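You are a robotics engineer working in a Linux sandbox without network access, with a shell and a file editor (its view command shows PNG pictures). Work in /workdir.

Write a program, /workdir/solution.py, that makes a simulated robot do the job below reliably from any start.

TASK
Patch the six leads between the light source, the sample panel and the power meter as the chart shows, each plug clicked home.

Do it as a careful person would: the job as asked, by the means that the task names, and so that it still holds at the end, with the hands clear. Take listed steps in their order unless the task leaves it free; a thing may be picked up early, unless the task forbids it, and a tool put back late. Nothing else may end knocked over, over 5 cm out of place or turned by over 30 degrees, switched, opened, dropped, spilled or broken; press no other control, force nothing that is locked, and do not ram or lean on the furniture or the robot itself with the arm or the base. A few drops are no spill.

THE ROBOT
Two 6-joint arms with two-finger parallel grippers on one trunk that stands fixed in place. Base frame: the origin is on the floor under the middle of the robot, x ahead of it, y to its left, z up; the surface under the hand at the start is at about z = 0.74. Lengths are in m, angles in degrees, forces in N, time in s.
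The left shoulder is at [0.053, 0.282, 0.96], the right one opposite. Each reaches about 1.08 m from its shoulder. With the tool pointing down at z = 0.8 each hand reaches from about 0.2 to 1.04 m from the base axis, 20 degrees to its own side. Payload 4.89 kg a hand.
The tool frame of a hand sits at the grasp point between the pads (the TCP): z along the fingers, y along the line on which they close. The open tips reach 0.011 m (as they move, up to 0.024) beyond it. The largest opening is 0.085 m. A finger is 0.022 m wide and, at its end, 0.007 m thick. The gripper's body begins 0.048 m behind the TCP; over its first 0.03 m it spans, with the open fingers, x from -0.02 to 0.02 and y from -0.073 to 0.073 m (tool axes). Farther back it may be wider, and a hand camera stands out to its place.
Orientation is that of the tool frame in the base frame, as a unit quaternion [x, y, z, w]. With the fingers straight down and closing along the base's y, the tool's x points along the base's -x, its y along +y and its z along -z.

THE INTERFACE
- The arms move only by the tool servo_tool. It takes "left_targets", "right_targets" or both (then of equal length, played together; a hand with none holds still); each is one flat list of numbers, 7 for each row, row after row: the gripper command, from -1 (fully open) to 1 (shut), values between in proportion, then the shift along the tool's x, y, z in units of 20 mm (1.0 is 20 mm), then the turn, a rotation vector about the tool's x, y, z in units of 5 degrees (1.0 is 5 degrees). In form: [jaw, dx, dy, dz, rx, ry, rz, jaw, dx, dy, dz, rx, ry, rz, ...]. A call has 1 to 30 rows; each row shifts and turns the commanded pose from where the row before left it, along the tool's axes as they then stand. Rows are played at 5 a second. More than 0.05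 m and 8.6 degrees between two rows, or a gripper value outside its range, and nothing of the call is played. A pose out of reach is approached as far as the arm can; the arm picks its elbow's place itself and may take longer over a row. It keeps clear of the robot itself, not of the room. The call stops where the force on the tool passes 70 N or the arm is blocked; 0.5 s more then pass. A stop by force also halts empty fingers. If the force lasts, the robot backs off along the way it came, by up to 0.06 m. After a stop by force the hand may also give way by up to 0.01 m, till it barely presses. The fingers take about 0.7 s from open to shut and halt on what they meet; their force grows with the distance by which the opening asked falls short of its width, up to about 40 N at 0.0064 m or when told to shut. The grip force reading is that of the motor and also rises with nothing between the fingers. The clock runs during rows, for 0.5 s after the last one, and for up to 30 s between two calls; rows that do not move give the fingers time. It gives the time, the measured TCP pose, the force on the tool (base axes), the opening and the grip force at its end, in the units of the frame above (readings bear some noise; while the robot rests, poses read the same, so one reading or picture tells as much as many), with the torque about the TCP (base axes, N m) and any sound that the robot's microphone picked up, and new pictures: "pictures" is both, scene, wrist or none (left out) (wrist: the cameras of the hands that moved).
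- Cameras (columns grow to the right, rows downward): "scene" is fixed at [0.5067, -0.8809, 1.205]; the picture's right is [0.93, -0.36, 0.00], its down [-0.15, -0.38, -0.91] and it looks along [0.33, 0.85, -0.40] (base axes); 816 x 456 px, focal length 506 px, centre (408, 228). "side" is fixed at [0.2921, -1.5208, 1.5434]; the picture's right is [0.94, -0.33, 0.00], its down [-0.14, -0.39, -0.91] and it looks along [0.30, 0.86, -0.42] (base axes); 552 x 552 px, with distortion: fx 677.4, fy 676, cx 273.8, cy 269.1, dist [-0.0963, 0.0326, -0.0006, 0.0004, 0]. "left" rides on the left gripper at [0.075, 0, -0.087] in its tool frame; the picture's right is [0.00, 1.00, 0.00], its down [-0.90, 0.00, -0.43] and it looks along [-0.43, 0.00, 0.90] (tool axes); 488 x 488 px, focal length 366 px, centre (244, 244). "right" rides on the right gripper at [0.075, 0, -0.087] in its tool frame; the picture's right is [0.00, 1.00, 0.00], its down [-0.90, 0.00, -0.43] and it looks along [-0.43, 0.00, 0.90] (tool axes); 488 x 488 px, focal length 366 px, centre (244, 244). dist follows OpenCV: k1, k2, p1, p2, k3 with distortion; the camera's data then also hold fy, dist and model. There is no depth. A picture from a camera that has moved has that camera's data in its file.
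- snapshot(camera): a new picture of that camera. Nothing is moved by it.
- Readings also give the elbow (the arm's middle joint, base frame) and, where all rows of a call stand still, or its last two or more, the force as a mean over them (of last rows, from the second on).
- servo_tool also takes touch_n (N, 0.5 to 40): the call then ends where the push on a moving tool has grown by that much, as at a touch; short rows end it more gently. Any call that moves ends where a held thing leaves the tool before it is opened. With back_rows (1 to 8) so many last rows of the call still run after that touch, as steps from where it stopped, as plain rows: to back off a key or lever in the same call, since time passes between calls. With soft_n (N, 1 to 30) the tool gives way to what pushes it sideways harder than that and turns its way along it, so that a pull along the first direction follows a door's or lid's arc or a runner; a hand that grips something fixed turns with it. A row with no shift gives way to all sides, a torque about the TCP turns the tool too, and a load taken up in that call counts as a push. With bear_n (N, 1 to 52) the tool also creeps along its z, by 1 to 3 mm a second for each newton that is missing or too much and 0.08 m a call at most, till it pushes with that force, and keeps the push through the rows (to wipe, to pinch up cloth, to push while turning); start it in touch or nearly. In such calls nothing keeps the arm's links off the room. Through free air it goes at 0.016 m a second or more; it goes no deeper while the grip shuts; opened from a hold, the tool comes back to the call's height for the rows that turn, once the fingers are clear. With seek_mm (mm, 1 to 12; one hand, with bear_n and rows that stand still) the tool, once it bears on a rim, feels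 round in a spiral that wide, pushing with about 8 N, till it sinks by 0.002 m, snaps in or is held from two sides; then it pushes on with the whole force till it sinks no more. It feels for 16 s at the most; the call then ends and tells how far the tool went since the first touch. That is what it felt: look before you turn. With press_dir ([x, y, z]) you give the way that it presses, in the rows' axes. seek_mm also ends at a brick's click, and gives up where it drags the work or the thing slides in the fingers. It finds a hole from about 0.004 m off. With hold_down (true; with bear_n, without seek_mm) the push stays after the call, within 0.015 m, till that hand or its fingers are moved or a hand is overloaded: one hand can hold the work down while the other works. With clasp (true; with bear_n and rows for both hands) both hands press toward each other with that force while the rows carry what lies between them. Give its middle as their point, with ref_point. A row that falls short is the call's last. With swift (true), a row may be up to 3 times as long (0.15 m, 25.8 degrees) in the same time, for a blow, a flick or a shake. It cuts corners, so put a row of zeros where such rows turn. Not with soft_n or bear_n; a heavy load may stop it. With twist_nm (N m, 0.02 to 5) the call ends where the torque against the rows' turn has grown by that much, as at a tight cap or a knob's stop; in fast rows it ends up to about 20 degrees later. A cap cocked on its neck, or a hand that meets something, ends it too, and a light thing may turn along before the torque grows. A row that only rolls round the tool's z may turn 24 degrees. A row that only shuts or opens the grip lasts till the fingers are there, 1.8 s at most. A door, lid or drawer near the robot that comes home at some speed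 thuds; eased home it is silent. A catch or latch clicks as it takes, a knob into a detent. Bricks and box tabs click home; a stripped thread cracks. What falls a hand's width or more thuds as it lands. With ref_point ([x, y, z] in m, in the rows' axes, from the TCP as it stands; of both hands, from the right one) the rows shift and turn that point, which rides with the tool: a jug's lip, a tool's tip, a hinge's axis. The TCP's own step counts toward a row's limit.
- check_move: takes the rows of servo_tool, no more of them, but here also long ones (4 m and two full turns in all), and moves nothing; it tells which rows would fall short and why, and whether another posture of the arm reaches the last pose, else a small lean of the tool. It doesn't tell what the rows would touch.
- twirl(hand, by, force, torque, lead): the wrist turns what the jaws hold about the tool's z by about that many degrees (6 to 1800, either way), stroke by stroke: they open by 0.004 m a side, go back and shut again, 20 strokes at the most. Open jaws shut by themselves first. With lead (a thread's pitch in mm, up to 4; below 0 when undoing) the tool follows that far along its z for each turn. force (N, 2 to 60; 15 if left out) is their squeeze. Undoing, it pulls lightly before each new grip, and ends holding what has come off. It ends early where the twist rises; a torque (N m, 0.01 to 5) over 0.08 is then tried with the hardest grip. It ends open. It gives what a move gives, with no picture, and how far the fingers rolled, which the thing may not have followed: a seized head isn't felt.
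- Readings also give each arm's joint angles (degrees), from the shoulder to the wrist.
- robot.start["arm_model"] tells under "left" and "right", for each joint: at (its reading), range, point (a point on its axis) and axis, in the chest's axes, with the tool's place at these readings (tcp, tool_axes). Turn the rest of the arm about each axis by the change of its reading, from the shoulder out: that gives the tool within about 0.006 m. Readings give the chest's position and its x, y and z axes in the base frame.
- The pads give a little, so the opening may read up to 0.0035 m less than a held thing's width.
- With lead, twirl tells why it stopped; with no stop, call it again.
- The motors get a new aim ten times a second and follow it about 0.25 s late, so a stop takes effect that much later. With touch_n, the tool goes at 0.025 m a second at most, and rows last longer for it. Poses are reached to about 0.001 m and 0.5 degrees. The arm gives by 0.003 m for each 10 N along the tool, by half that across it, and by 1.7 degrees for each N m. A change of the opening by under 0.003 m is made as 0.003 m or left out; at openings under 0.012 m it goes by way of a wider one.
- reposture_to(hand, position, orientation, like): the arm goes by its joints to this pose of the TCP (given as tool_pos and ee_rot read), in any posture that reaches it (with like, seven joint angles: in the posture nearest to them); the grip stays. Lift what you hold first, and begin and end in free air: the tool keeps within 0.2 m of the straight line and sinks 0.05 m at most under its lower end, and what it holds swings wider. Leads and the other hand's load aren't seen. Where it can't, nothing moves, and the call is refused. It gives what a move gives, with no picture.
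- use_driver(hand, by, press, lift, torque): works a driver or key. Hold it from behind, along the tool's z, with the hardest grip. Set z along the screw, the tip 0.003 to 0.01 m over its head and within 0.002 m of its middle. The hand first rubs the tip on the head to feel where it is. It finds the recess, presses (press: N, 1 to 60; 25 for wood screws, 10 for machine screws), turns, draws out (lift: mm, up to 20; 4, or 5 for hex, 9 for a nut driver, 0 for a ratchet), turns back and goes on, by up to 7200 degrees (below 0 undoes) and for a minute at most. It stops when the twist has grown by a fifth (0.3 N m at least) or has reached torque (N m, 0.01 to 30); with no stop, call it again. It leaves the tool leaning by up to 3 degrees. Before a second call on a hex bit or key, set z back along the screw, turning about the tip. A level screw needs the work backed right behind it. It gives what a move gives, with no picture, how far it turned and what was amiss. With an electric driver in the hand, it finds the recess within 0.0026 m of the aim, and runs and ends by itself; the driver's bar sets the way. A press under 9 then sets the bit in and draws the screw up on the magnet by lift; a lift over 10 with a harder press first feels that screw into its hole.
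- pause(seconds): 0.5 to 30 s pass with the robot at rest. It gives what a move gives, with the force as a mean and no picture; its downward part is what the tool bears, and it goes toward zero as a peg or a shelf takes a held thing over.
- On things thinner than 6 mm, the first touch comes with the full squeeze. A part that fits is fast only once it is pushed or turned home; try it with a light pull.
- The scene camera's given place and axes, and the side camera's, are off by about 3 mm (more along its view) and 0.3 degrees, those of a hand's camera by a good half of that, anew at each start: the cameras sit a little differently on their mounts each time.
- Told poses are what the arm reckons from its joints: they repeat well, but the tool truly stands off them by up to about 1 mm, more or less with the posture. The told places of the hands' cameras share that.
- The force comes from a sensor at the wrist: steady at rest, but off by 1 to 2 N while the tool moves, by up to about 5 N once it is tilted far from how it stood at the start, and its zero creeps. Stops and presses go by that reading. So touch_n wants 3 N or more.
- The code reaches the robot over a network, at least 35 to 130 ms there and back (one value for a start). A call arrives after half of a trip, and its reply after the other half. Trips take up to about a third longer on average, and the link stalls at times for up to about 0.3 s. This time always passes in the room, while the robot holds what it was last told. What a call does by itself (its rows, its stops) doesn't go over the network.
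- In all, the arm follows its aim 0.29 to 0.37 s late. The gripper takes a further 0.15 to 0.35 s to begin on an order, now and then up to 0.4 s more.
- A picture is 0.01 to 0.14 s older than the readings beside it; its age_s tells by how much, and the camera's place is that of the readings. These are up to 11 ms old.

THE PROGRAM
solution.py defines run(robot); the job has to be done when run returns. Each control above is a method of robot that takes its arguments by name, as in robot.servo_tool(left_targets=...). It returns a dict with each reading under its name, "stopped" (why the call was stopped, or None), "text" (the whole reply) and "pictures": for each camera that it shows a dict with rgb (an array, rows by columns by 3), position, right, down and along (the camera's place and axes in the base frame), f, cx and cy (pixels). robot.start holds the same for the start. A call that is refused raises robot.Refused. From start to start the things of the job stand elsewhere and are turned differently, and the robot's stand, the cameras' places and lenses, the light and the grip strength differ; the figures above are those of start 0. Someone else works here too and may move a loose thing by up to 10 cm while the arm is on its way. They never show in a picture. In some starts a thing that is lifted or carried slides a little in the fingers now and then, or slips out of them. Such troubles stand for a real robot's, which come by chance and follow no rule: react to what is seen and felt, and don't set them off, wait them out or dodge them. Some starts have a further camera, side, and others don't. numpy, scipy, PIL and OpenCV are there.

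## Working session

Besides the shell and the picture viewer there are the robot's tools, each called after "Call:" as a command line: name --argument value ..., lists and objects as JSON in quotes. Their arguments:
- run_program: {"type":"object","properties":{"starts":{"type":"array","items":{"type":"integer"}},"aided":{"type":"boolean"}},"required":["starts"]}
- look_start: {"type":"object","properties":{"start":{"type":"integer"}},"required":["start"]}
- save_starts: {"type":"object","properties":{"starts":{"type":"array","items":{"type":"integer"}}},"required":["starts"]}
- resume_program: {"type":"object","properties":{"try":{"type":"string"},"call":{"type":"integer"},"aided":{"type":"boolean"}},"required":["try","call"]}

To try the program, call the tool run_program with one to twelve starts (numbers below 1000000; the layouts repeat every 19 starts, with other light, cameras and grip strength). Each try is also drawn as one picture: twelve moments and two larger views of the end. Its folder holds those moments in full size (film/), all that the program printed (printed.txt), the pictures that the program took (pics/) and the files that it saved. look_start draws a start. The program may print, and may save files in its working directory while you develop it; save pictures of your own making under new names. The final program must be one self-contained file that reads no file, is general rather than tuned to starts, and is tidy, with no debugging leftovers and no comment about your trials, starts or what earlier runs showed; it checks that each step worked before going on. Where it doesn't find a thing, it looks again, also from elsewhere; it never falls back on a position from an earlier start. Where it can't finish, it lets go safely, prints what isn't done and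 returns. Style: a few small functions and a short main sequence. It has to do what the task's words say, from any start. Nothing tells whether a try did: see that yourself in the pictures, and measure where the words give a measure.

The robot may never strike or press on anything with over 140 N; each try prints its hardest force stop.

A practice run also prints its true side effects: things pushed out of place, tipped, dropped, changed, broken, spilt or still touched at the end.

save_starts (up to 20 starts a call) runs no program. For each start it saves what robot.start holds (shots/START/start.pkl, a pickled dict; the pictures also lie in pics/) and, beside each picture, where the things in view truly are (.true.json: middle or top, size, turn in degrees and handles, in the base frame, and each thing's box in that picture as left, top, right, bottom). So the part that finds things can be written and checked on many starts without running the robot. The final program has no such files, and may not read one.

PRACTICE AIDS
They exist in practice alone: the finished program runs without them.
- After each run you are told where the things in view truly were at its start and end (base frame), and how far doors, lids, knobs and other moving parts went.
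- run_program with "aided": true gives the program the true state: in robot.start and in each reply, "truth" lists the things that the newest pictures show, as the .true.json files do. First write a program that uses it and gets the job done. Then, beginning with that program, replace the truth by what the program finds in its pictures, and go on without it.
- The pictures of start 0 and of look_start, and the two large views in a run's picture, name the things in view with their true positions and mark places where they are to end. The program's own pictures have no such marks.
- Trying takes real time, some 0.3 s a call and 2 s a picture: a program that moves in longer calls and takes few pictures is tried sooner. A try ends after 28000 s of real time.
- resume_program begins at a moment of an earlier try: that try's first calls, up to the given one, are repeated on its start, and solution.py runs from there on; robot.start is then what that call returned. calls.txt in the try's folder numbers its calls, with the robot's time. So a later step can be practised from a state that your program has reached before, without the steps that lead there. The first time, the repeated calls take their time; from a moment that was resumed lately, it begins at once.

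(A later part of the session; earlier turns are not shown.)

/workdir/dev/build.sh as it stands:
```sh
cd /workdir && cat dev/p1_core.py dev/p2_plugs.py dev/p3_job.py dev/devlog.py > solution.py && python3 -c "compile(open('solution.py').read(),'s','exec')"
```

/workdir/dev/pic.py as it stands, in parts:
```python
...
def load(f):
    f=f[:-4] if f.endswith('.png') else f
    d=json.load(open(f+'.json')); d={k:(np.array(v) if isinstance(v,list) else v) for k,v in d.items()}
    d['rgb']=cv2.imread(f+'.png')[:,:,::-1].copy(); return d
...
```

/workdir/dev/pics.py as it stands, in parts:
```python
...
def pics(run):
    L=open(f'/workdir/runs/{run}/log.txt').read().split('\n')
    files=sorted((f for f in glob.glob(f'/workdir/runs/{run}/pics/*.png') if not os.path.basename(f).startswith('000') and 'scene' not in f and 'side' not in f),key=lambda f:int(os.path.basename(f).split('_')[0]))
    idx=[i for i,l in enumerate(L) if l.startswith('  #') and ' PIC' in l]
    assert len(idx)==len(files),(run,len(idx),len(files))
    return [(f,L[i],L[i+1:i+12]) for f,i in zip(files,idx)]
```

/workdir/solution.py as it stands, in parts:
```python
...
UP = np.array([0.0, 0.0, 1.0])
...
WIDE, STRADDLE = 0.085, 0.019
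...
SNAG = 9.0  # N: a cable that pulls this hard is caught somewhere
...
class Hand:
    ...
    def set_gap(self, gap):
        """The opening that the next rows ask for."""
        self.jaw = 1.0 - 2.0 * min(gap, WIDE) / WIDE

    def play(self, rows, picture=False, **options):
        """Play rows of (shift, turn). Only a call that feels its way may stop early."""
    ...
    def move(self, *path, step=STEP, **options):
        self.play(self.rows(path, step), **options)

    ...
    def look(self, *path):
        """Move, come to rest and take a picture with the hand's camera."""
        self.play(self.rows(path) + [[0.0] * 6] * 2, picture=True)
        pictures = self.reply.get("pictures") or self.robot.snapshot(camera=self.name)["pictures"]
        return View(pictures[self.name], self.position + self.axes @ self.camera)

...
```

View /workdir/dev/a.png

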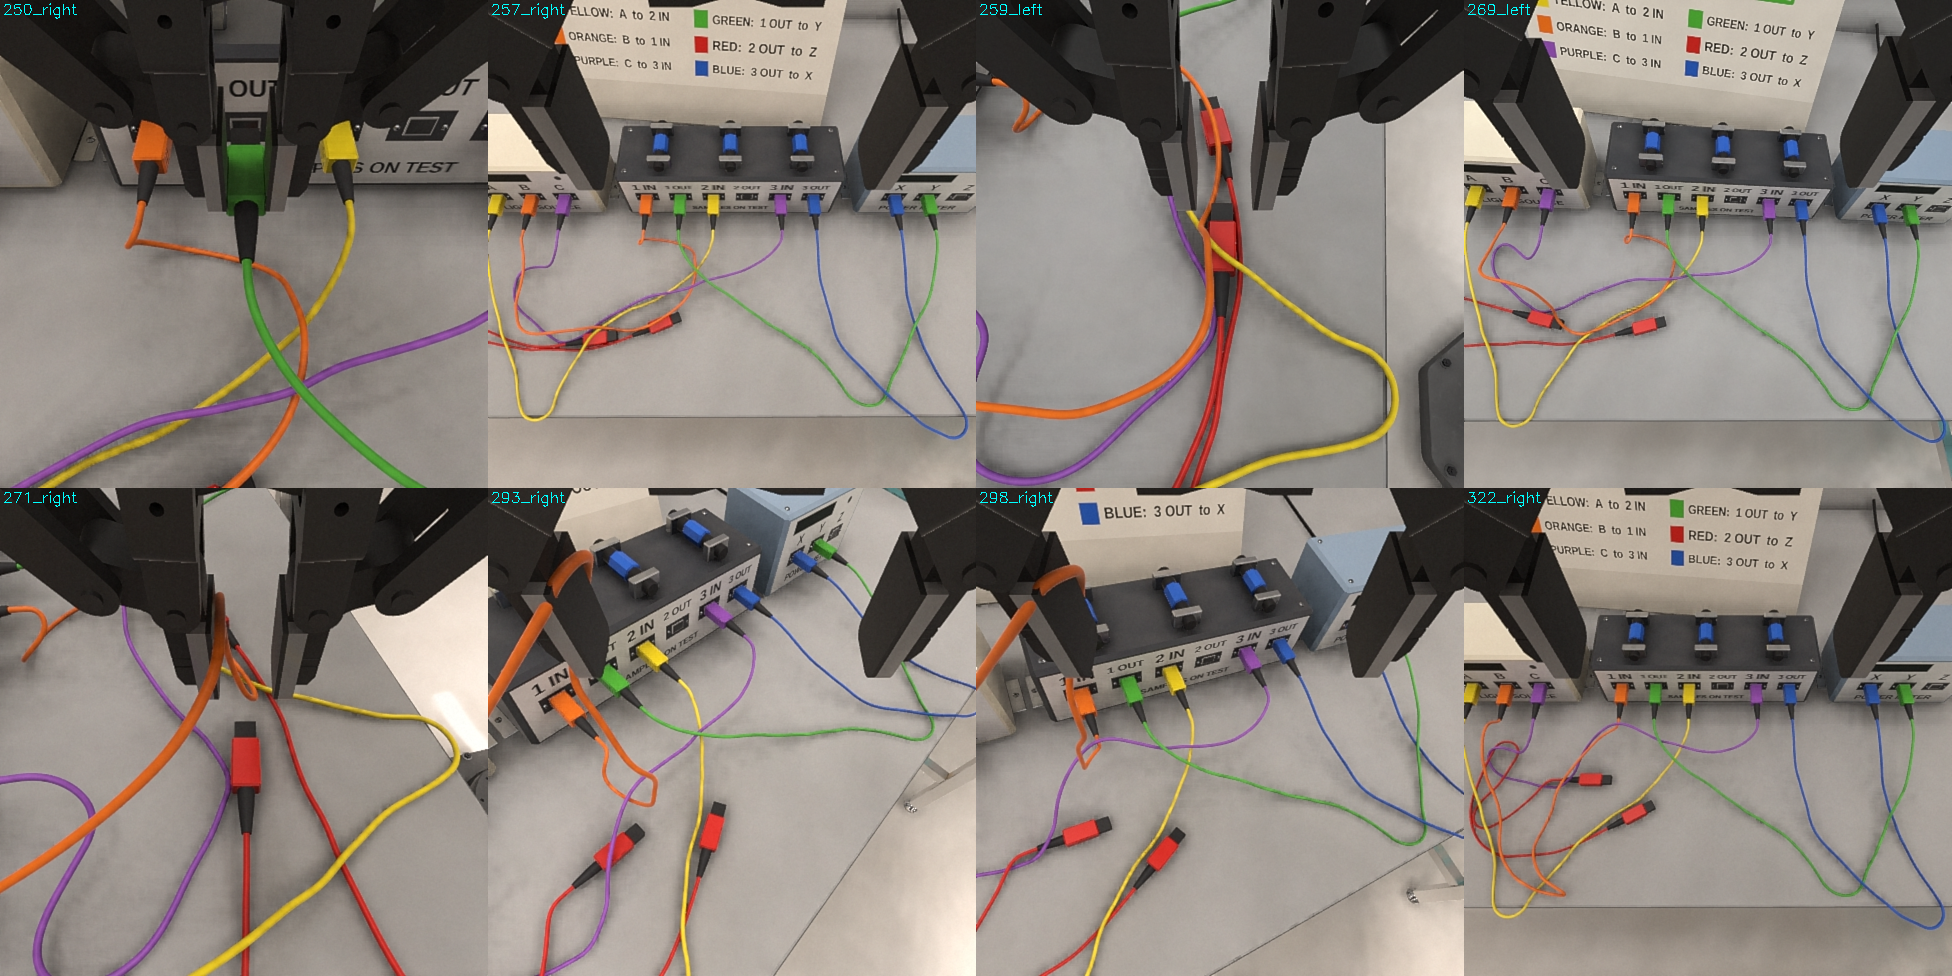

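```bash
cd /workdir; cat runs/025_start136/pics/293_right.json; echo; cat runs/025_start136/pics/271_right.json; echo; sed -n 225,300p runs/025_start136/calls.txt | awk '{printf "%s=%s ", $1,$2}'; echo; cat dev/dbg_tail.py; cat dev/dbg_pull.py; ls runs/027_start136; head -c 600 runs/027_start136/calls.txt
```

```text
{"position": [0.6562, 0.0152, 1.0482], "right": [0.7209, 0.6772, -0.1468], "down": [0.6437, -0.576, 0.5039], "along": [0.2566, -0.4578, -0.8512], "f": 366.2, "cx": 244.0, "cy": 244.0, "age_s": 0.029}
{"position": [0.7212, 0.1512, 0.9074], "right": [0.9707, -0.2405, 0.0003], "down": [-0.1958, -0.7899, 0.5811], "along": [-0.1395, -0.5642, -0.8138], "f": 366.2, "cx": 244.0, "cy": 244.0, "age_s": 0.042}
225=618.1 226=621.9 227=626.5 228=628.1 229=629.9 230=630.9 231=632.3 232=636.3 233=641.7 234=643.1 235=647.1 236=648.4 237=649.7 238=651.1 239=652.2 240=658.6 241=662.2 242=663.8 243=665.4 244=667.3 245=670.1 246=674.5 247=677.9 248=680.0 249=682.0 250=684.8 251=687.0 252=689.6 253=691.7 254=693.5 255=695.0 256=696.6 257=698.0 258=699.4 259=700.8 260=702.3 261=704.3 262=705.3 263=707.8 264=709.2 265=710.6 266=712.1 267=714.1 268=715.1 269=717.5 270=719.0 271=721.2 272=722.2 273=725.2 274=726.4 275=728.4 276=732.7 277=734.6 278=736.4 279=737.4 280=739.0 281=741.8 282=743.2 283=746.1 284=750.6 285=754.0 286=758.5 287=760.2 288=762.0 289=763.0 290=764.5 291=765.7 292=768.5 293=772.1 294=776.5 295=778.7 296=779.9 297=781.8 298=783.2 299=786.7 300=788.3 


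def run(robot):
    global lies_on_side
    hands = left, right = [Hand(robot, "left"), Hand(robot, "right")]
    hands[1].other, hands[0].other = hands
    ports = find_ports(hands)
    assign_colours(right, ports)
    station = Station(ports)

    def pick(hand, colour, key):
        station.survey(hand.alone())
        plug = min((p for p in station.plugs if p.colour == colour), key=key)
        plug, bench = close_look(hand, station, plug, by_housing(plug))
        take(hand, by_housing(plug), 0.0035)
        return plug, Hold.at(plug, hand.position, hand.angles)

    plug, hold = pick(left, "yellow", lambda p: -p.place[1])
    insert(left, station, hold, ports[0])
    plug, hold = pick(left, "yellow", lambda p: -p.place[1])
    out = np.array([station.edge - 0.07, plug.place[1] + 0.06, BENCH + 0.1])
    left.ease(lifted(left, station), (out, left.angles), (out - 0.2 * UP, left.angles))
    left.grip(0.03)
    left.move((out - [0.02, 0, 0.12], left.angles), (out + 0.1 * UP, left.angles))
    plug, hold = pick(right, "blue", lambda p: -p.place[1])
    spot = station.free_spot(plug, right, left, by_front)
    lay_down(right, station, hold, spot)
    keep, lies_on_side = lies_on_side, lies_flat
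    pass_over(left, station, spot)
    lies_on_side = keep
    robot.snapshot(camera="scene")
    for port in ports:
        if port.colour not in ("yellow", "blue"):
            port.filled = True
    LOGV("JOB", "none", "X", "x", 0, 0)
    for _ in range(9):
        try:
            station.ports = [p for p in ports if p.colour in ("yellow", "blue") ]
            for c in ("red", "green", "orange", "purple"):
                HUES_ALL.pop(c, None)
            if not station.open_ports() or not next_step(station, hands):
                break
        except Interrupted as trouble:
            LOGV("interrupted", trouble)
            recover(trouble.hand, station)
    print([(p.name, p.clicked) for p in station.ports])
HUES_ALL = HUES


def run(robot):
    hands = left, right = [Hand(robot, "left"), Hand(robot, "right")]
    hands[1].other, hands[0].other = hands
    ports = find_ports(hands)
    assign_colours(right, ports)
    station = Station(ports)
    station.survey(left.alone())
    plug = min((p for p in station.plugs if p.colour == "yellow"), key=lambda p: -p.place[1])
    plug, bench = close_look(left, station, plug, by_housing(plug))
    take(left, by_housing(plug), 0.0035)
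    hold, port, hand = Hold.at(plug, left.position, left.angles), ports[0], left
    waiting = port.ahead(hand, 0.03) + 0.02 * UP
    hand.ease(lifted(hand, station), hold.pose(waiting - 0.025 * heading(port.yaw) + 0.02 * UP, port.yaw), hold.pose(waiting, port.yaw))
    hold = measure_hold(hand, hand.look(), port.colour, hold)
    push_in(hand, hold, port, 4)

    def show(tag):
        r = hand.reply
        t = [x for x in r.get("truth", []) if "yellow test plug" in str(x.get("name"))]
        px = [np.round(x["centre"], 4).tolist() for x in t if x["centre"][2] > 0.77]
        print(tag, round(hand.position[0] * 1000, 1), round(hand.force[0], 1), px, r.get("heard"), str(r["stopped"])[:20])

    def step(d):
        hand.play([[*(d * heading(0.0) @ hand.axes / 0.02), 0, 0, 0]] + [[0.0] * 6], picture=True)
        show(f"{d*1000:+.1f}")
    for _ in range(11):
        step(-0.001)
    for _ in range(13):
        step(0.001)
    let_go(hand, station)
calls.txt
film
film.png
log.txt
pics
printed.txt
solution.py
truth.jsonl
1 2.6 s servo_tool
2 4.8 s servo_tool
3 6.9 s servo_tool
4 8.9 s servo_tool
5 12.4 s servo_tool
6 14.8 s servo_tool
7 16.9 s servo_tool
8 18.9 s servo_tool
9 21.0 s servo_tool
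10 24.3 s servo_tool
11 27.9 s servo_tool
12 32.2 s servo_tool
13 33.8 s servo_tool
14 35.6 s servo_tool
15 36.7 s servo_tool
16 38.1 s servo_tool
17 42.1 s servo_tool
18 50.4 s servo_tool
19 52.5 s servo_tool
20 53.7 s servo_tool
21 57.8 s servo_tool
22 59.4 s servo_tool
23 60.4 s servo_tool
24 61.6 s servo_tool
25 62.9 s servo_tool
26 64.1 s servo_tool
27 65.3 s servo_tool
28 66.6 s servo_tool
29 67.8 s servo_tool
30 6
```

```bash
cd /workdir; cat > dev/dbg_res.py <<'E'


def hands_of(robot):
    hands = []
    for name in ("left", "right"):
        robot.start.setdefault("pictures", {})
        robot.start["pictures"] = dict(robot.start["pictures"] or {})
        robot.start["pictures"].update(robot.snapshot(camera=name)["pictures"])
        hands.append(Hand(robot, name))
        hands[-1].set_gap(hands[-1].gap)
    hands[1].other, hands[0].other = hands
    return hands
E
cat > dev/dbg_x.py <<'E'


def run(robot):
    left, right = hands_of(robot)
    for h in (left, right):
        print(h.name, h.position, h.angles, h.force, h.gap)
    print(robot.start["text"])
    robot.snapshot(camera="scene")
E
sh dev/build.sh; cat dev/dbg_res.py dev/dbg_x.py >> solution.py
```

```text
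(no output)
```

Call:
resume_program --try "025_start136" --call 260 --aided true

```text
start 136: the program ran to its end; ended at 703 s after 3 calls; force stops 2, the hardest at 93 N; side effects: wl orange lead is still touched; picture: runs/028_start136/film.png
truly, at the start (base frame, m): yellow test lead middle [0.565, 0.093, 0.662]; yellow test plug middle [0.627, -0.044, 0.745], turned -159.0 degrees; yellow test plug middle [0.627, 0.031, 0.746], turned -137.0 degrees; orange test lead middle [0.763, -0.52, 0.742]; orange test plug middle [0.794, -0.325, 0.745], turned -13.0 degrees; orange test plug middle [0.81, -0.396, 0.745], turned -13.0 degrees; purple test lead middle [0.769, 0.085, 0.742]; purple test plug middle [0.772, -0.112, 0.745], turned -165.0 degrees; purple test plug middle [0.786, -0.041, 0.745], turned -165.0 degrees; green test lead middle [0.699, -0.424, 0.742]; green test plug middle [0.712, -0.225, 0.745], turned -19.0 degrees; green test plug middle [0.721, -0.297, 0.745], turned -19.0 degrees; red test lead middle [0.724, 0.116, 0.742]; red test plug middle [0.703, -0.082, 0.745], turned 178.0 degrees; red test plug middle [0.737, -0.019, 0.745], turned 178.0 degrees; blue test lead middle [0.607, -0.465, 0.741]
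truly, at the end (base frame, m): yellow test lead middle [0.691, 0.032, 0.754]; yellow test plug middle [0.835, -0.128, 0.786], turned -90.0 degrees; yellow test plug middle [0.836, 0.155, 0.786], turned -90.0 degrees; orange test lead middle [0.755, 0.0, 0.895]; orange test plug middle [0.835, -0.04, 0.787], turned -90.0 degrees; orange test plug middle [0.833, 0.11, 0.788], turned -87.0 degrees; purple test lead middle [0.768, -0.012, 0.768]; purple test plug middle [0.835, -0.216, 0.786], turned -90.0 degrees; purple test plug middle [0.836, 0.068, 0.786], turned -90.0 degrees; green test lead middle [0.7, -0.27, 0.757]; green test plug middle [0.836, -0.084, 0.786], turned -90.0 degrees; green test plug middle [0.835, -0.412, 0.786], turned -90.0 degrees; red test lead middle [0.703, 0.092, 0.744]; red test plug middle [0.691, -0.058, 0.745], turned -151.0 degrees; red test plug middle [0.738, 0.002, 0.746], turned 179.0 degrees; blue test lead middle [0.677, -0.342, 0.755]
left [0.5778 0.4187 1.0309] [ 0.3438 -0.1146  0.0003] [-0.4  0.3  0.5] 0.0851
right [ 0.7223 -0.0566  0.9977] [-24.8228   2.1398  -8.1065] [  4.1   7.9 -12.2] 0.022
t: 702.3
left_tool_pos: [0.5778, 0.4187, 1.0309]
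left_ee_rot: [-0.003, 1.0, 0.0, -0.001]
left_ft_force: [-0.4, 0.3, 0.5]
left_wrist_torque: [-0.06, -0.02, -0.01]
left_finger_gap: 0.0851
left_finger_force: 0.1
left_joint angles: [-14.8, 3.3, 0.0, 103.2, 106.4, 90.0, -14.6]
left_elbow: [0.0849, 0.4189, 1.384]
right_tool_pos: [0.7223, -0.0566, 0.9977]
right_ee_rot: [0.213, 0.974, -0.073, 0.003]
right_ft_force: [4.1, 7.9, -12.2]
right_wrist_torque: [-0.29, -0.09, -0.12]
right_finger_gap: 0.022
right_finger_force: 4.4
right_joint angles: [20.8, 40.6, 0.0, 54.9, 91.2, 97.2, 45.8]
right_elbow: [0.3158, -0.3149, 1.283]
right joints allow a turn about the tool's z of: [130.0, -220.0]
chest position: [0.0003, 0.0002, 0.96]
chest axes: [[1.0, -0.0001, -0.0003], [0.0001, 1.0, -0.0002], [0.0003, 0.0002, 1.0]]
stops so far: 2, the hardest at 93 N
stopped in row 1 (right hand): the force on the tool changed by as much as was asked; the commanded pose now lies on the row's line, as far along as the tool got
```

```bash
cd /workdir; ls runs/028_start136/pics; python3 - <<'E'
import cv2,numpy as np,glob
F=sorted(glob.glob('runs/028_start136/pics/*.png'))
r=cv2.imread([f for f in F if 'right' in f][-1]); s=cv2.imread([f for f in F if 'scene' in f][-1])
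r=cv2.resize(r[::-1,::-1],None,fx=1.8,fy=1.8,interpolation=cv2.INTER_CUBIC)
s=cv2.resize(s,None,fx=r.shape[0]/s.shape[0],fy=r.shape[0]/s.shape[0],interpolation=cv2.INTER_CUBIC)[:,400:1400]
cv2.imwrite('dev/a.png',np.hstack([r,s[:r.shape[0]]]))
E
```

```text
308_left.json
308_left.png
309_right.json
309_right.png
311_scene.json
311_scene.png
```

View /workdir/dev/a.png

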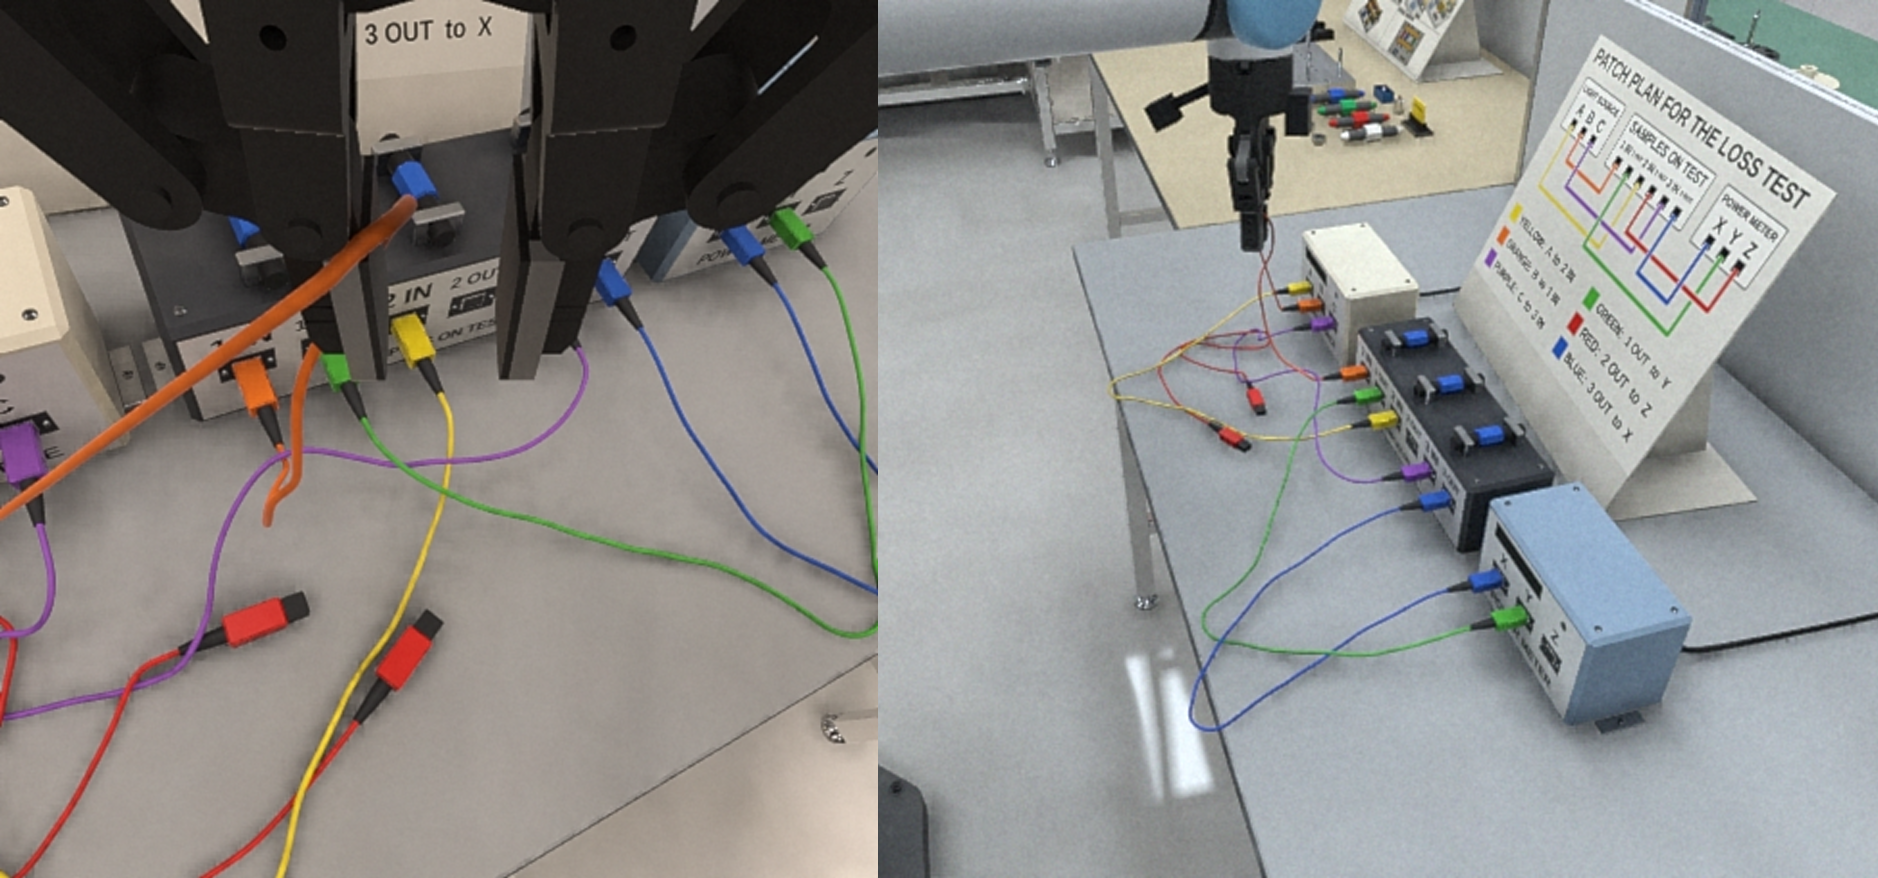

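```bash
cd /workdir; cat runs/024_start109/printed.txt; python3 - <<'E'
import glob,json,numpy as np,os
for f in sorted(glob.glob('runs/024_start109/pics/*.json')):
    j=json.load(open(f)); print(os.path.basename(f)[:-5],np.round(j['position'],2),end=' | ')
E
cat > dev/dbg_x.py <<'E'


def run(robot):
    left, right = hands_of(robot)
    h = right
    def show(tag):
        h.look()
        t = [np.round(x["centre"], 3).tolist() for x in h.reply.get("truth", []) if "orange test lead" in str(x.get("name"))]
        print(tag, h.position.round(3), h.angles.round(0), h.force, t)
    h.set_gap(WIDE)
    here = np.array([0.73, -0.03, 0.95])
    h.move((here, h.angles), touch_n=SNAG); show("wide")
    for angles in ((0, 0, 0), (0, 0, 50), (0, 0, 0), (0, 0, -50), (0, 0, 0), (90, 0, 0), (0, 0, 0), (-90, 0, 0), (0, 0, 0)):
        h.move((here, angles), touch_n=SNAG); show(angles)
E
sh dev/build.sh; cat dev/dbg_res.py dev/dbg_x.py >> solution.py
```

```text
All six leads are patched.
000_left [0.46 0.18 1.22] | 000_right [ 0.45 -0.2   1.14] | 000_scene [0.16 0.47 1.29] | 000_side [-0.33  0.95  1.59] | 002_left [0.65 0.26 0.96] | 004_left [0.65 0.11 0.96] | 005_left [ 0.65 -0.04  0.96] | 008_right [ 0.65 -0.42  0.96] | 009_right [ 0.65 -0.27  0.96] | 010_right [ 0.65 -0.12  0.96] | 012_right [ 0.62 -0.07  0.97] | 013_right [ 0.59 -0.1   1.2 ] | 014_right [ 0.74 -0.21  0.92] | 027_right [ 0.59 -0.1   1.2 ] | 028_right [ 0.78 -0.36  0.91] | 039_right [0.7  0.01 0.9 ] | 048_right [ 0.59 -0.1   1.2 ] | 051_left [0.77 0.2  0.92] | 063_left [ 0.59 -0.1   1.2 ] | 065_left [0.78 0.21 0.91] | 077_left [0.7  0.12 0.9 ] | 086_left [ 0.59 -0.1   1.2 ] | 088_right [0.73 0.14 0.91] | 098_right [ 0.7  -0.17  0.9 ] | 106_right [ 0.59 -0.1   1.2 ] | 107_right [ 0.72 -0.3   0.91] | 122_right [ 0.59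 -0.1   1.2 ] | 124_left [ 0.64 -0.24  0.91] | 134_left [0.7  0.16 0.9 ] | 142_left [ 0.59 -0.1   1.2 ] | 144_right [ 0.65 -0.34  0.91] | 153_right [ 0.7  -0.32  0.9 ] | 161_right [ 0.59 -0.1   1.2 ] | 162_right [ 0.63 -0.27  0.91] | 171_right [ 0.7  -0.21  0.9 ] | 179_right [ 0.59 -0.1   1.2 ] | 181_left [ 0.82 -0.01  0.91] | 193_left [0.7 0.2 0.9] | 200_left [ 0.59 -0.1   1.2 ] | 203_right [ 0.73 -0.04  0.91] | 214_right [ 0.7  -0.08  0.9 ] | 221_right [ 0.59 -0.1   1.2 ] | 222_right [0.67 0.12 0.91] | 233_right [ 0.7  -0.12  0.9 ] | 241_right [ 0.59 -0.1   1.2 ] | 242_right [0.66 0.06 0.91] | 254_right [ 0.7  -0.41  0.9 ] | 261_right [ 0.59 -0.1   1.2 ] | 262_right [ 0.7  -0.37  0.92] | 271_right [ 0.59 -0.1   1.2 ] | 272_right [ 0.71 -0.37  0.92] | 282_right [ 0.59 -0.1   1.2 ] | 283_right [ 0.66 -0.4   0.91] | 293_right [ 0.7  -0.36  0.9 ] | 301_right [ 0.59 -0.1   1.2 ] | 302_right [ 0.71 -0.33  0.91] | 311_right [ 0.7  -0.03  0.9 ] | 319_left [0.68 0.16 0.95] | 320_left [ 0.68 -0.04  0.95] | 322_right [ 0.68 -0.17  0.95] | 323_right [ 0.68 -0.36  0.95] | 
```

Call:
resume_program --try "025_start136" --call 260 --aided true

```text
start 136: the program ran to its end; ended at 741 s after 22 calls; force stops 0; side effects: none; picture: runs/029_start136/film.png
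truly, at the start (base frame, m): yellow test lead middle [0.565, 0.093, 0.662]; yellow test plug middle [0.627, -0.044, 0.745], turned -159.0 degrees; yellow test plug middle [0.627, 0.031, 0.746], turned -137.0 degrees; orange test lead middle [0.763, -0.52, 0.742]; orange test plug middle [0.794, -0.325, 0.745], turned -13.0 degrees; orange test plug middle [0.81, -0.396, 0.745], turned -13.0 degrees; purple test lead middle [0.769, 0.085, 0.742]; purple test plug middle [0.772, -0.112, 0.745], turned -165.0 degrees; purple test plug middle [0.786, -0.041, 0.745], turned -165.0 degrees; green test lead middle [0.699, -0.424, 0.742]; green test plug middle [0.712, -0.225, 0.745], turned -19.0 degrees; green test plug middle [0.721, -0.297, 0.745], turned -19.0 degrees; red test lead middle [0.724, 0.116, 0.742]; red test plug middle [0.703, -0.082, 0.745], turned 178.0 degrees; red test plug middle [0.737, -0.019, 0.745], turned 178.0 degrees; blue test lead middle [0.607, -0.465, 0.741]
truly, at the end (base frame, m): yellow test lead middle [0.691, 0.032, 0.754]; yellow test plug middle [0.835, -0.128, 0.786], turned -90.0 degrees; yellow test plug middle [0.836, 0.155, 0.786], turned -90.0 degrees; orange test lead middle [0.693, 0.062, 0.764]; orange test plug middle [0.835, -0.04, 0.786], turned -90.0 degrees; orange test plug middle [0.833, 0.11, 0.787], turned -87.0 degrees; purple test lead middle [0.766, -0.012, 0.767]; purple test plug middle [0.835, -0.216, 0.786], turned -90.0 degrees; purple test plug middle [0.836, 0.068, 0.786], turned -90.0 degrees; green test lead middle [0.7, -0.27, 0.757]; green test plug middle [0.836, -0.084, 0.786], turned -90.0 degrees; green test plug middle [0.835, -0.412, 0.786], turned -90.0 degrees; red test lead middle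 [0.703, 0.092, 0.744]; red test plug middle [0.691, -0.058, 0.745], turned -151.0 degrees; red test plug middle [0.737, 0.002, 0.746], turned -179.0 degrees; blue test lead middle [0.677, -0.342, 0.755]
wide [ 0.729 -0.033  0.956] [-24.   2.  -7.] [-0.8  0.6  0.4] [[0.693, 0.062, 0.764]]
(0, 0, 0) [ 0.73 -0.03  0.95] [-0.  0.  0.] [-1.4  0.  -0.6] [[0.693, 0.062, 0.764]]
(0, 0, 50) [ 0.73  -0.031  0.951] [ 0. -0. 50.] [-0.9 -1.2  0.3] [[0.693, 0.062, 0.764]]
(0, 0, 0) [ 0.73 -0.03  0.95] [0. 0. 0.] [-1.   0.5 -0.2] [[0.693, 0.062, 0.764]]
(0, 0, -50) [ 0.73 -0.03  0.95] [ -0.  -0. -50.] [ 0.1  0.4 -1.9] [[0.693, 0.062, 0.764]]
(0, 0, 0) [ 0.73 -0.03  0.95] [-0. -0. -0.] [-1.2 -0.2 -0.1] [[0.693, 0.062, 0.764]]
(90, 0, 0) [ 0.73  -0.03   0.949] [90. -0. -0.] [-0.5  0.7 -0.6] [[0.693, 0.062, 0.764]]
(0, 0, 0) [ 0.73 -0.03  0.95] [-0. -0. -0.] [-0.4 -0.7 -1.1] [[0.693, 0.062, 0.764]]
(-90, 0, 0) [ 0.73  -0.03   0.951] [-90.  -0.  -0.] [-0.3 -0.1 -0.4] [[0.693, 0.062, 0.764]]
(0, 0, 0) [ 0.73 -0.03  0.95] [ 0.  0. -0.] [-0.4  0.  -0.3] [[0.693, 0.062, 0.764]]
```

Call:
resume_program --try "025_start136" --call 246 --aided true

```text
start 136: the program ran to its end; ended at 712 s after 22 calls; force stops 0; side effects: wl orange lead is still touched; picture: runs/030_start136/film.png
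truly, at the start (base frame, m): yellow test lead middle [0.565, 0.093, 0.662]; yellow test plug middle [0.627, -0.044, 0.745], turned -159.0 degrees; yellow test plug middle [0.627, 0.031, 0.746], turned -137.0 degrees; orange test lead middle [0.763, -0.52, 0.742]; orange test plug middle [0.794, -0.325, 0.745], turned -13.0 degrees; orange test plug middle [0.81, -0.396, 0.745], turned -13.0 degrees; purple test lead middle [0.769, 0.085, 0.742]; purple test plug middle [0.772, -0.112, 0.745], turned -165.0 degrees; purple test plug middle [0.786, -0.041, 0.745], turned -165.0 degrees; green test lead middle [0.699, -0.424, 0.742]; green test plug middle [0.712, -0.225, 0.745], turned -19.0 degrees; green test plug middle [0.721, -0.297, 0.745], turned -19.0 degrees; red test lead middle [0.724, 0.116, 0.742]; red test plug middle [0.703, -0.082, 0.745], turned 178.0 degrees; red test plug middle [0.737, -0.019, 0.745], turned 178.0 degrees; blue test lead middle [0.607, -0.465, 0.741]
truly, at the end (base frame, m): yellow test lead middle [0.691, 0.032, 0.755]; yellow test plug middle [0.835, -0.128, 0.786], turned -90.0 degrees; yellow test plug middle [0.836, 0.155, 0.786], turned -90.0 degrees; orange test lead middle [0.748, 0.018, 0.863]; orange test plug middle [0.836, -0.04, 0.786], turned -90.0 degrees; orange test plug middle [0.835, 0.111, 0.787], turned -88.0 degrees; purple test lead middle [0.749, -0.007, 0.764]; purple test plug middle [0.835, -0.216, 0.786], turned -90.0 degrees; purple test plug middle [0.836, 0.068, 0.786], turned -90.0 degrees; green test lead middle [0.699, -0.269, 0.757]; green test plug middle [0.836, -0.084, 0.786], turned -90.0 degrees; green test plug middle [0.835, -0.412, 0.786], turned -90.0 degrees; red test lead middle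 [0.701, 0.095, 0.744]; red test plug middle [0.691, -0.058, 0.745], turned -151.0 degrees; red test plug middle [0.736, 0.008, 0.747], turned 179.0 degrees; blue test lead middle [0.677, -0.342, 0.755]
wide [ 0.731 -0.027  0.946] [-103.   10.   -1.] [-0.1  3.1 -4.7] [[0.775, -0.002, 0.86]]
(0, 0, 0) [ 0.731 -0.03   0.946] [-2.  1. -1.] [ 1.3  1.2 -3.1] [[0.751, 0.021, 0.86]]
(0, 0, 50) [ 0.73  -0.028  0.94 ] [-2.  0.  8.] [ 1.6  1.7 -4.8] [[0.75, 0.022, 0.861]]
(0, 0, 0) [ 0.73  -0.03   0.949] [-0.  0. -0.] [ 3.1  3.8 -8.7] [[0.749, 0.021, 0.862]]
(0, 0, -50) [ 0.729 -0.031  0.954] [  0.  -0. -49.] [ 0.2  1.1 -1.3] [[0.744, 0.012, 0.836]]
(0, 0, 0) [ 0.73  -0.03   0.947] [-0. -0. -1.] [ 1.4  2.4 -5.7] [[0.75, 0.022, 0.861]]
(90, 0, 0) [ 0.731 -0.029  0.943] [15.  0. -2.] [ 3.   2.1 -5.5] [[0.745, 0.019, 0.858]]
(0, 0, 0) [ 0.73  -0.03   0.949] [ 0. -0. -0.] [ 2.7  2.4 -6.4] [[0.75, 0.019, 0.861]]
(-90, 0, 0) [ 0.73  -0.03   0.951] [-90.  -1.  -0.] [-0.5  1.9 -3.2] [[0.771, 0.002, 0.864]]
(0, 0, 0) [ 0.73  -0.03   0.952] [-0.  1.  0.] [-0.4  1.1 -0.4] [[0.748, 0.018, 0.863]]
```

```bash
cd /workdir; cat > dev/all.py <<'E'
"""all.py RUN scale cols [crop]: all wrist pictures of a run"""
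import sys,cv2,numpy as np,glob,os
run,sc,cols=sys.argv[1],float(sys.argv[2]),int(sys.argv[3]); c=[int(v) for v in sys.argv[4].split(',')] if len(sys.argv)>4 else [0,0,488,488]
T=[]
for f in sorted(glob.glob(f'/workdir/runs/{run}/pics/*.png')):
    if 'scene' in f or 'side' in f: continue
    im=cv2.resize(cv2.imread(f)[c[1]:c[3],c[0]:c[2]],None,fx=sc,fy=sc,interpolation=cv2.INTER_AREA if sc<1 else cv2.INTER_CUBIC)[::-1,::-1].copy()
    cv2.putText(im,os.path.basename(f)[:-4],(2,11),0,.45,(255,255,0),1); T.append(im)
h,w=T[0].shape[:2]; M=np.zeros((-(-len(T)//cols)*h,cols*w,3),np.uint8)
for k,i in enumerate(T): M[k//cols*h:k//cols*h+h,k%cols*w:k%cols*w+w]=i
cv2.imwrite('/workdir/dev/a.png',M)
E
python3 dev/all.py 030_start136 0.95 4; cut -c1-200 runs/030_start136/log.txt
```

```text
  #1 t=679.0 r n=2 p=[ 0.7304 -0.0278  0.9449] a=[-103.5   10.6   -0.9] f=[-0.5  3.6 -4.3] g=84.7 {'touch_n': 9.0}  stopped in row 2 (right hand): TOUCH 
  #2 t=680.2 r n=2 p=[ 0.7307 -0.0268  0.9455] a=[-103.5   10.4   -0.9] f=[-0.1  3.1 -4.7] g=84.7  PIC  
  #3 t=684.2 r n=14 p=[ 0.7307 -0.0299  0.9465] a=[-2.2  0.9 -1. ] f=[ 1.4  1.  -3.2] g=85.1 {'touch_n': 9.0}  stopped in row 14 (right hand): TOUCH 
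  #4 t=685.4 r n=2 p=[ 0.7307 -0.0299  0.9465] a=[-2.3  0.9 -0.9] f=[ 1.3  1.2 -3.1] g=85.1  PIC  
  #5 t=686.8 r n=7 p=[ 0.7303 -0.0294  0.9396] a=[-2.6  0.3  8.3] f=[ 1.3  2.2 -6.4] g=84.7 {'touch_n': 9.0}  stopped in row 4 (right hand): TOUCH 
  #6 t=688.1 r n=2 p=[ 0.7301 -0.0276  0.9402] a=[-2.5  0.4  8.2] f=[ 1.6  1.7 -4.8] g=84.7  PIC  
  #7 t=689.3 r n=2 p=[ 0.7301 -0.0302  0.9486] a=[-0.1  0.3 -0.3] f=[ 2.8  4.1 -8.7] g=84.7 {'touch_n': 9.0}   
  #8 t=690.5 r n=2 p=[ 0.7302 -0.0301  0.9487] a=[-0.   0.3 -0.5] f=[ 3.1  3.8 -8.7] g=84.7  PIC  
  #9 t=693.2 r n=6 p=[ 0.7295 -0.0305  0.9542] a=[  0.3  -0.1 -49.2] f=[ 0.2  0.7 -1.4] g=85.1 {'touch_n': 9.0}   
  #10 t=694.4 r n=2 p=[ 0.7294 -0.0306  0.9541] a=[  0.3  -0.1 -49.2] f=[ 0.2  1.1 -1.3] g=85.1  PIC  
  #11 t=696.5 r n=6 p=[ 0.7302 -0.0302  0.947 ] a=[-0.3 -0.1 -0.6] f=[ 1.7  2.2 -5.8] g=85.1 {'touch_n': 9.0}   
  #12 t=697.7 r n=2 p=[ 0.7302 -0.0298  0.9473] a=[-0.5 -0.1 -0.6] f=[ 1.4  2.4 -5.7] g=85.1  PIC  
  #13 t=699.3 r n=11 p=[ 0.7311 -0.0293  0.9426] a=[14.9  0.1 -1.6] f=[ 3.   1.8 -5.5] g=84.7 {'touch_n': 9.0}  stopped in row 4 (right hand): TOUCH 
  #14 t=700.5 r n=2 p=[ 0.7311 -0.0293  0.9427] a=[14.9  0.1 -1.5] f=[ 3.   2.1 -5.5] g=84.7  PIC  
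  #15 t=701.8 r n=2 p=[ 0.7294 -0.0296  0.9493] a=[ 0.3 -0.3 -0.2] f=[ 2.7  2.3 -6.4] g=85.1 {'touch_n': 9.0}   
  #16 t=703.0 r n=2 p=[ 0.7295 -0.0296  0.9493] a=[ 0.3 -0.5 -0.2] f=[ 2.7  2.4 -6.4] g=85.1  PIC  
  #17 t=706.0 r n=11 p=[ 0.7298 -0.0296  0.9505] a=[-89.8  -0.7  -0.4] f=[ 0.   2.7 -4.4] g=84.7 {'touch_n': 9.0}   
  #18 t=707.3 r n=2 p=[ 0.7299 -0.0298  0.951 ] a=[-89.8  -0.6  -0.3] f=[-0.5  1.9 -3.2] g=84.7  PIC  
  #19 t=710.3 r n=11 p=[ 0.7305 -0.0303  0.9519] a=[-0.1  0.8  0.2] f=[-0.5  0.9 -0.7] g=85.1 {'touch_n': 9.0}   
  #20 t=711.5 r n=2 p=[ 0.7305 -0.0303  0.9516] a=[-0.1  0.7  0.2] f=[-0.4  1.1 -0.4] g=85.1  PIC  
```

View /workdir/dev/a.png

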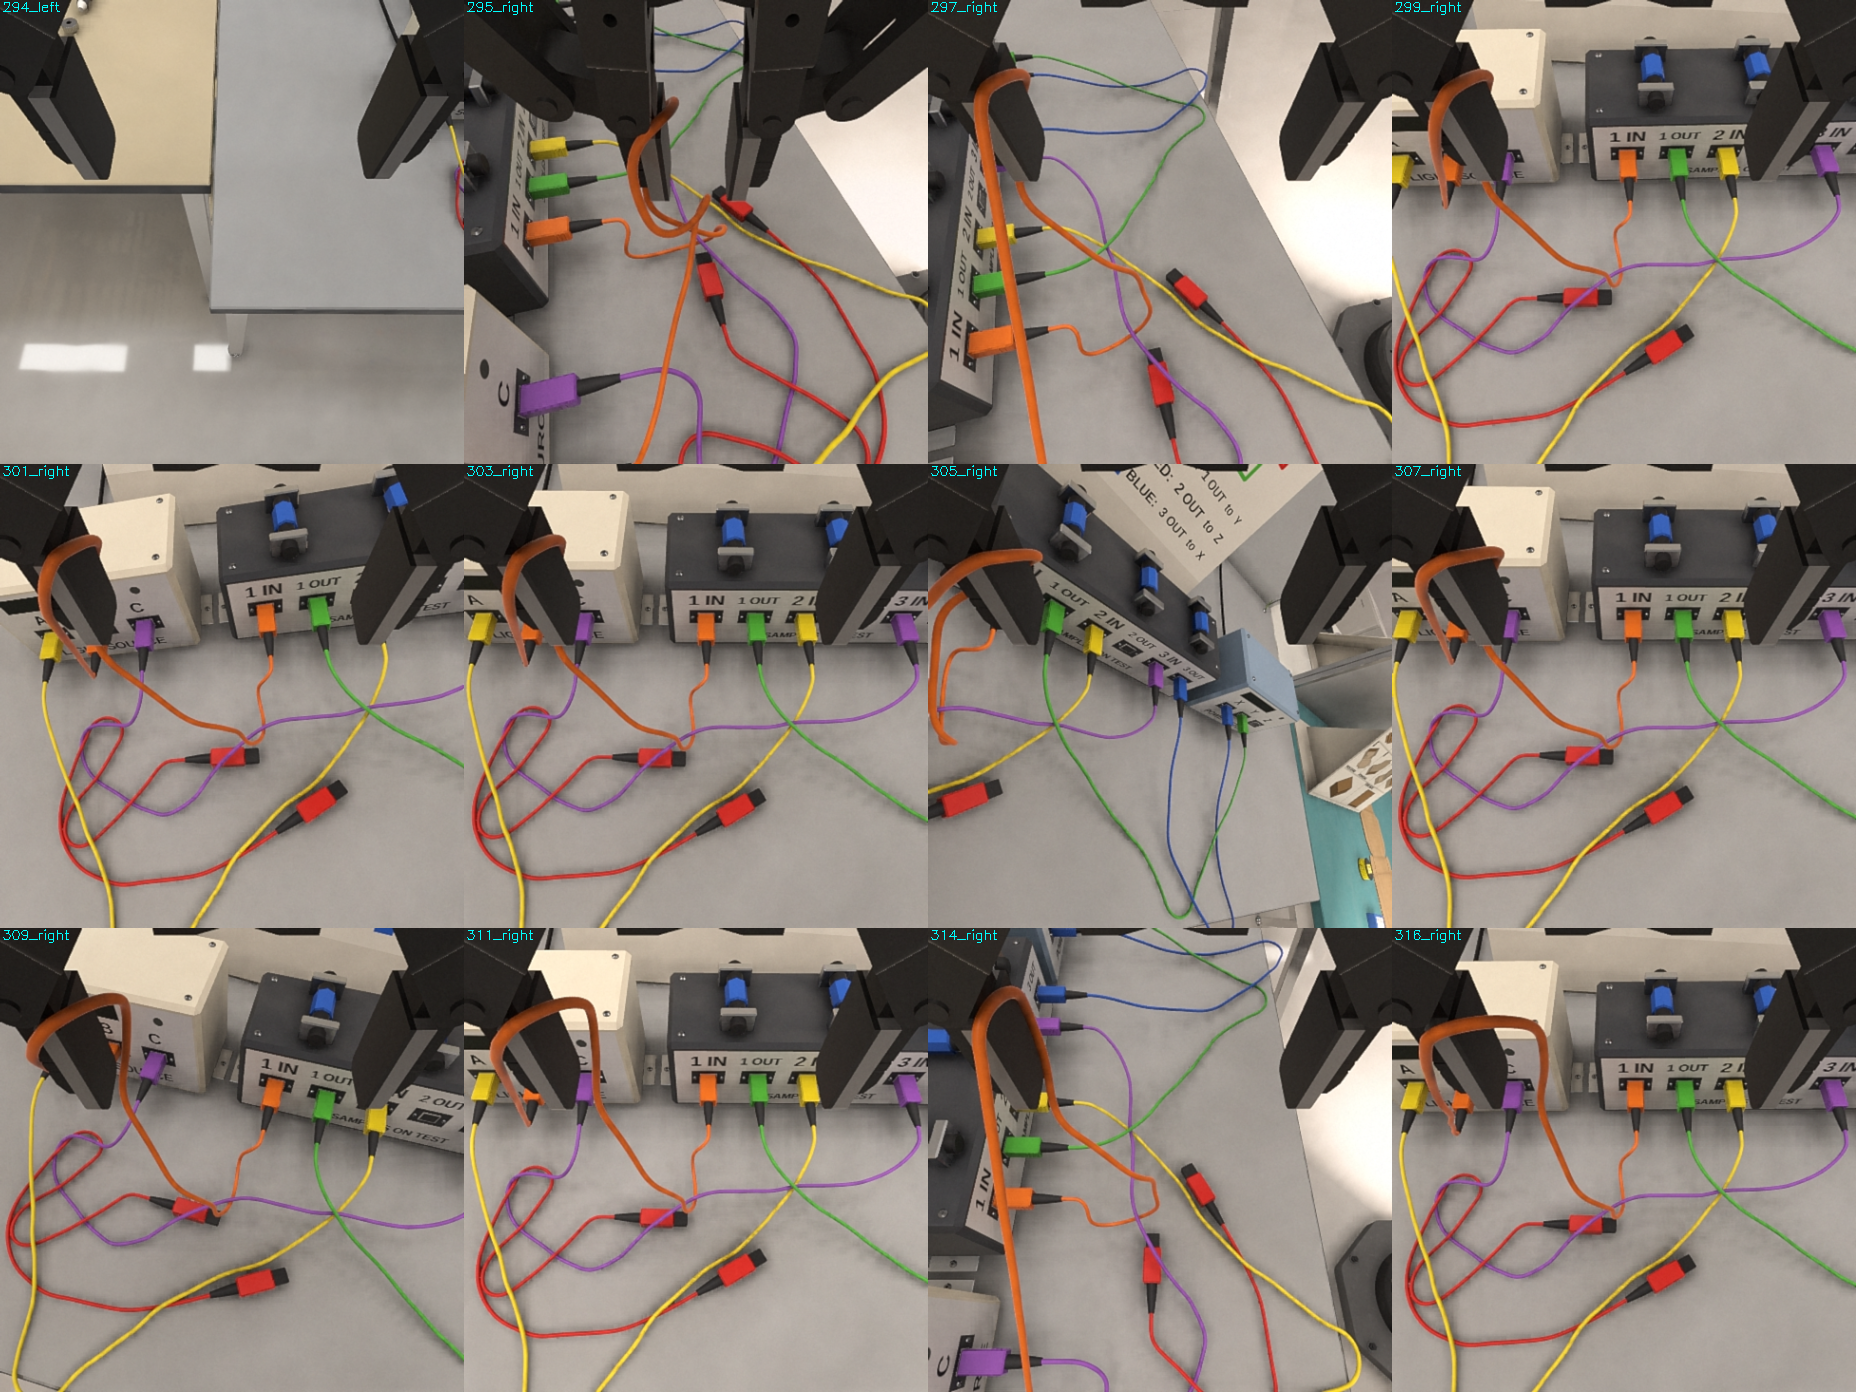

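```bash
cd /workdir; cat > dev/dbg_x.py <<'E'


def run(robot):
    left, right = hands_of(robot)
    h = right
    def show(tag):
        h.look()
        t = [np.round(x["centre"], 3).tolist() for x in h.reply.get("truth", []) if "orange test lead" in str(x.get("name"))]
        print(tag, h.position.round(3), h.angles.round(0), h.force, t)
    print(h.position, h.angles)
    here = h.position.copy()
    h.set_gap(WIDE)
    h.move((here - 0.03 * UP, (0, 0, 0)), touch_n=SNAG); show("wide")
    h.move((here - 0.03 * UP, (0, 55, 0)), touch_n=SNAG); show("lean")
    for spin in (0, 80, 72, -232, -72):
        if spin:
            h.play([[0, 0, 0, 0, 0, np.sign(spin) * 1.6]] * (abs(spin) // 8), touch_n=SNAG); show(f"spin {spin}")
        h.move((here + 0.12 * UP, h.angles), touch_n=6); show("up")
        h.move((here - 0.03 * UP, h.angles), touch_n=SNAG)
E
sh dev/build.sh; cat dev/dbg_res.py dev/dbg_x.py >> solution.py
```

```text
(no output)
```

Call:
resume_program --try "025_start136" --call 246 --aided true

```text
start 136: the program ran to its end; ended at 775 s after 29 calls; force stops 0; side effects: none; picture: runs/031_start136/film.png
truly, at the start (base frame, m): yellow test lead middle [0.565, 0.093, 0.662]; yellow test plug middle [0.627, -0.044, 0.745], turned -159.0 degrees; yellow test plug middle [0.627, 0.031, 0.746], turned -137.0 degrees; orange test lead middle [0.763, -0.52, 0.742]; orange test plug middle [0.794, -0.325, 0.745], turned -13.0 degrees; orange test plug middle [0.81, -0.396, 0.745], turned -13.0 degrees; purple test lead middle [0.769, 0.085, 0.742]; purple test plug middle [0.772, -0.112, 0.745], turned -165.0 degrees; purple test plug middle [0.786, -0.041, 0.745], turned -165.0 degrees; green test lead middle [0.699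, -0.424, 0.742]; green test plug middle [0.712, -0.225, 0.745], turned -19.0 degrees; green test plug middle [0.721, -0.297, 0.745], turned -19.0 degrees; red test lead middle [0.724, 0.116, 0.742]; red test plug middle [0.703, -0.082, 0.745], turned 178.0 degrees; red test plug middle [0.737, -0.019, 0.745], turned 178.0 degrees; blue test lead middle [0.607, -0.465, 0.741]
truly, at the end (base frame, m): yellow test lead middle [0.691, 0.032, 0.754]; yellow test plug middle [0.835, -0.128, 0.786], turned -90.0 degrees; yellow test plug middle [0.836, 0.155, 0.786], turned -90.0 degrees; orange test lead middle [0.75, -0.009, 0.774]; orange test plug middle [0.836, -0.04, 0.786], turned -90.0 degrees; orange test plug middle [0.835, 0.111, 0.787], turned -88.0 degrees; purple test lead middle [0.755, -0.008, 0.762]; purple test plug middle [0.835, -0.216, 0.786], turned -90.0 degrees; purple test plug middle [0.836, 0.068, 0.786], turned -90.0 degrees; green test lead middle [0.7, -0.269, 0.756]; green test plug middle [0.836, -0.084, 0.786], turned -90.0 degrees; green test plug middle [0.835, -0.412, 0.786], turned -90.0 degrees; red test lead middle [0.703, 0.093, 0.744]; red test plug middle [0.691, -0.058, 0.745], turned -151.0 degrees; red test plug middle [0.735, 0.002, 0.746], turned -176.0 degrees; blue test lead middle [0.677, -0.342, 0.755]
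[0.7542 0.0343 0.9097] [-103.8053   10.0892   -0.3318]
wide [0.754 0.034 0.88 ] [-0. -0.  0.] [-0.8 -0.6  0.7] [[0.753, 0.046, 0.822]]
lean [0.755 0.034 0.88 ] [ 0. 55. -0.] [ 1.3 -0.5 -2.8] [[0.757, 0.042, 0.82]]
up [0.755 0.034 0.99 ] [-0. 55. -1.] [ 2.8  0.8 -5.7] [[0.767, 0.06, 0.892]]
spin 80 [0.754 0.035 0.881] [-72.  14.  54.] [ 1.1  0.6 -2. ] [[0.764, 0.037, 0.854]]
up [0.754 0.035 1.029] [-72.  14.  54.] [ 0.7 -0.2 -1.9] [[0.75, -0.009, 0.774]]
spin 72 [0.755 0.034 0.88 ] [-163.  -52.   23.] [ 1.3  0.6 -1.7] [[0.75, -0.009, 0.774]]
up [0.754 0.034 1.03 ] [-163.  -52.   23.] [ 0.2  0.8 -2.1] [[0.75, -0.009, 0.774]]
spin -232 [0.754 0.035 0.88 ] [ 73.  14. -54.] [ 1.7  0.2 -2.2] [[0.75, -0.009, 0.774]]
up [0.754 0.034 1.03 ] [ 73.  14. -54.] [ 0.6  0.6 -3.2] [[0.75, -0.009, 0.774]]
spin -72 [0.754 0.034 0.88 ] [163. -52. -22.] [ 0.9 -0.8 -1.9] [[0.75, -0.009, 0.774]]
up [0.754 0.034 1.029] [163. -52. -22.] [ 1.5 -0.4 -2.8] [[0.75, -0.009, 0.774]]
```

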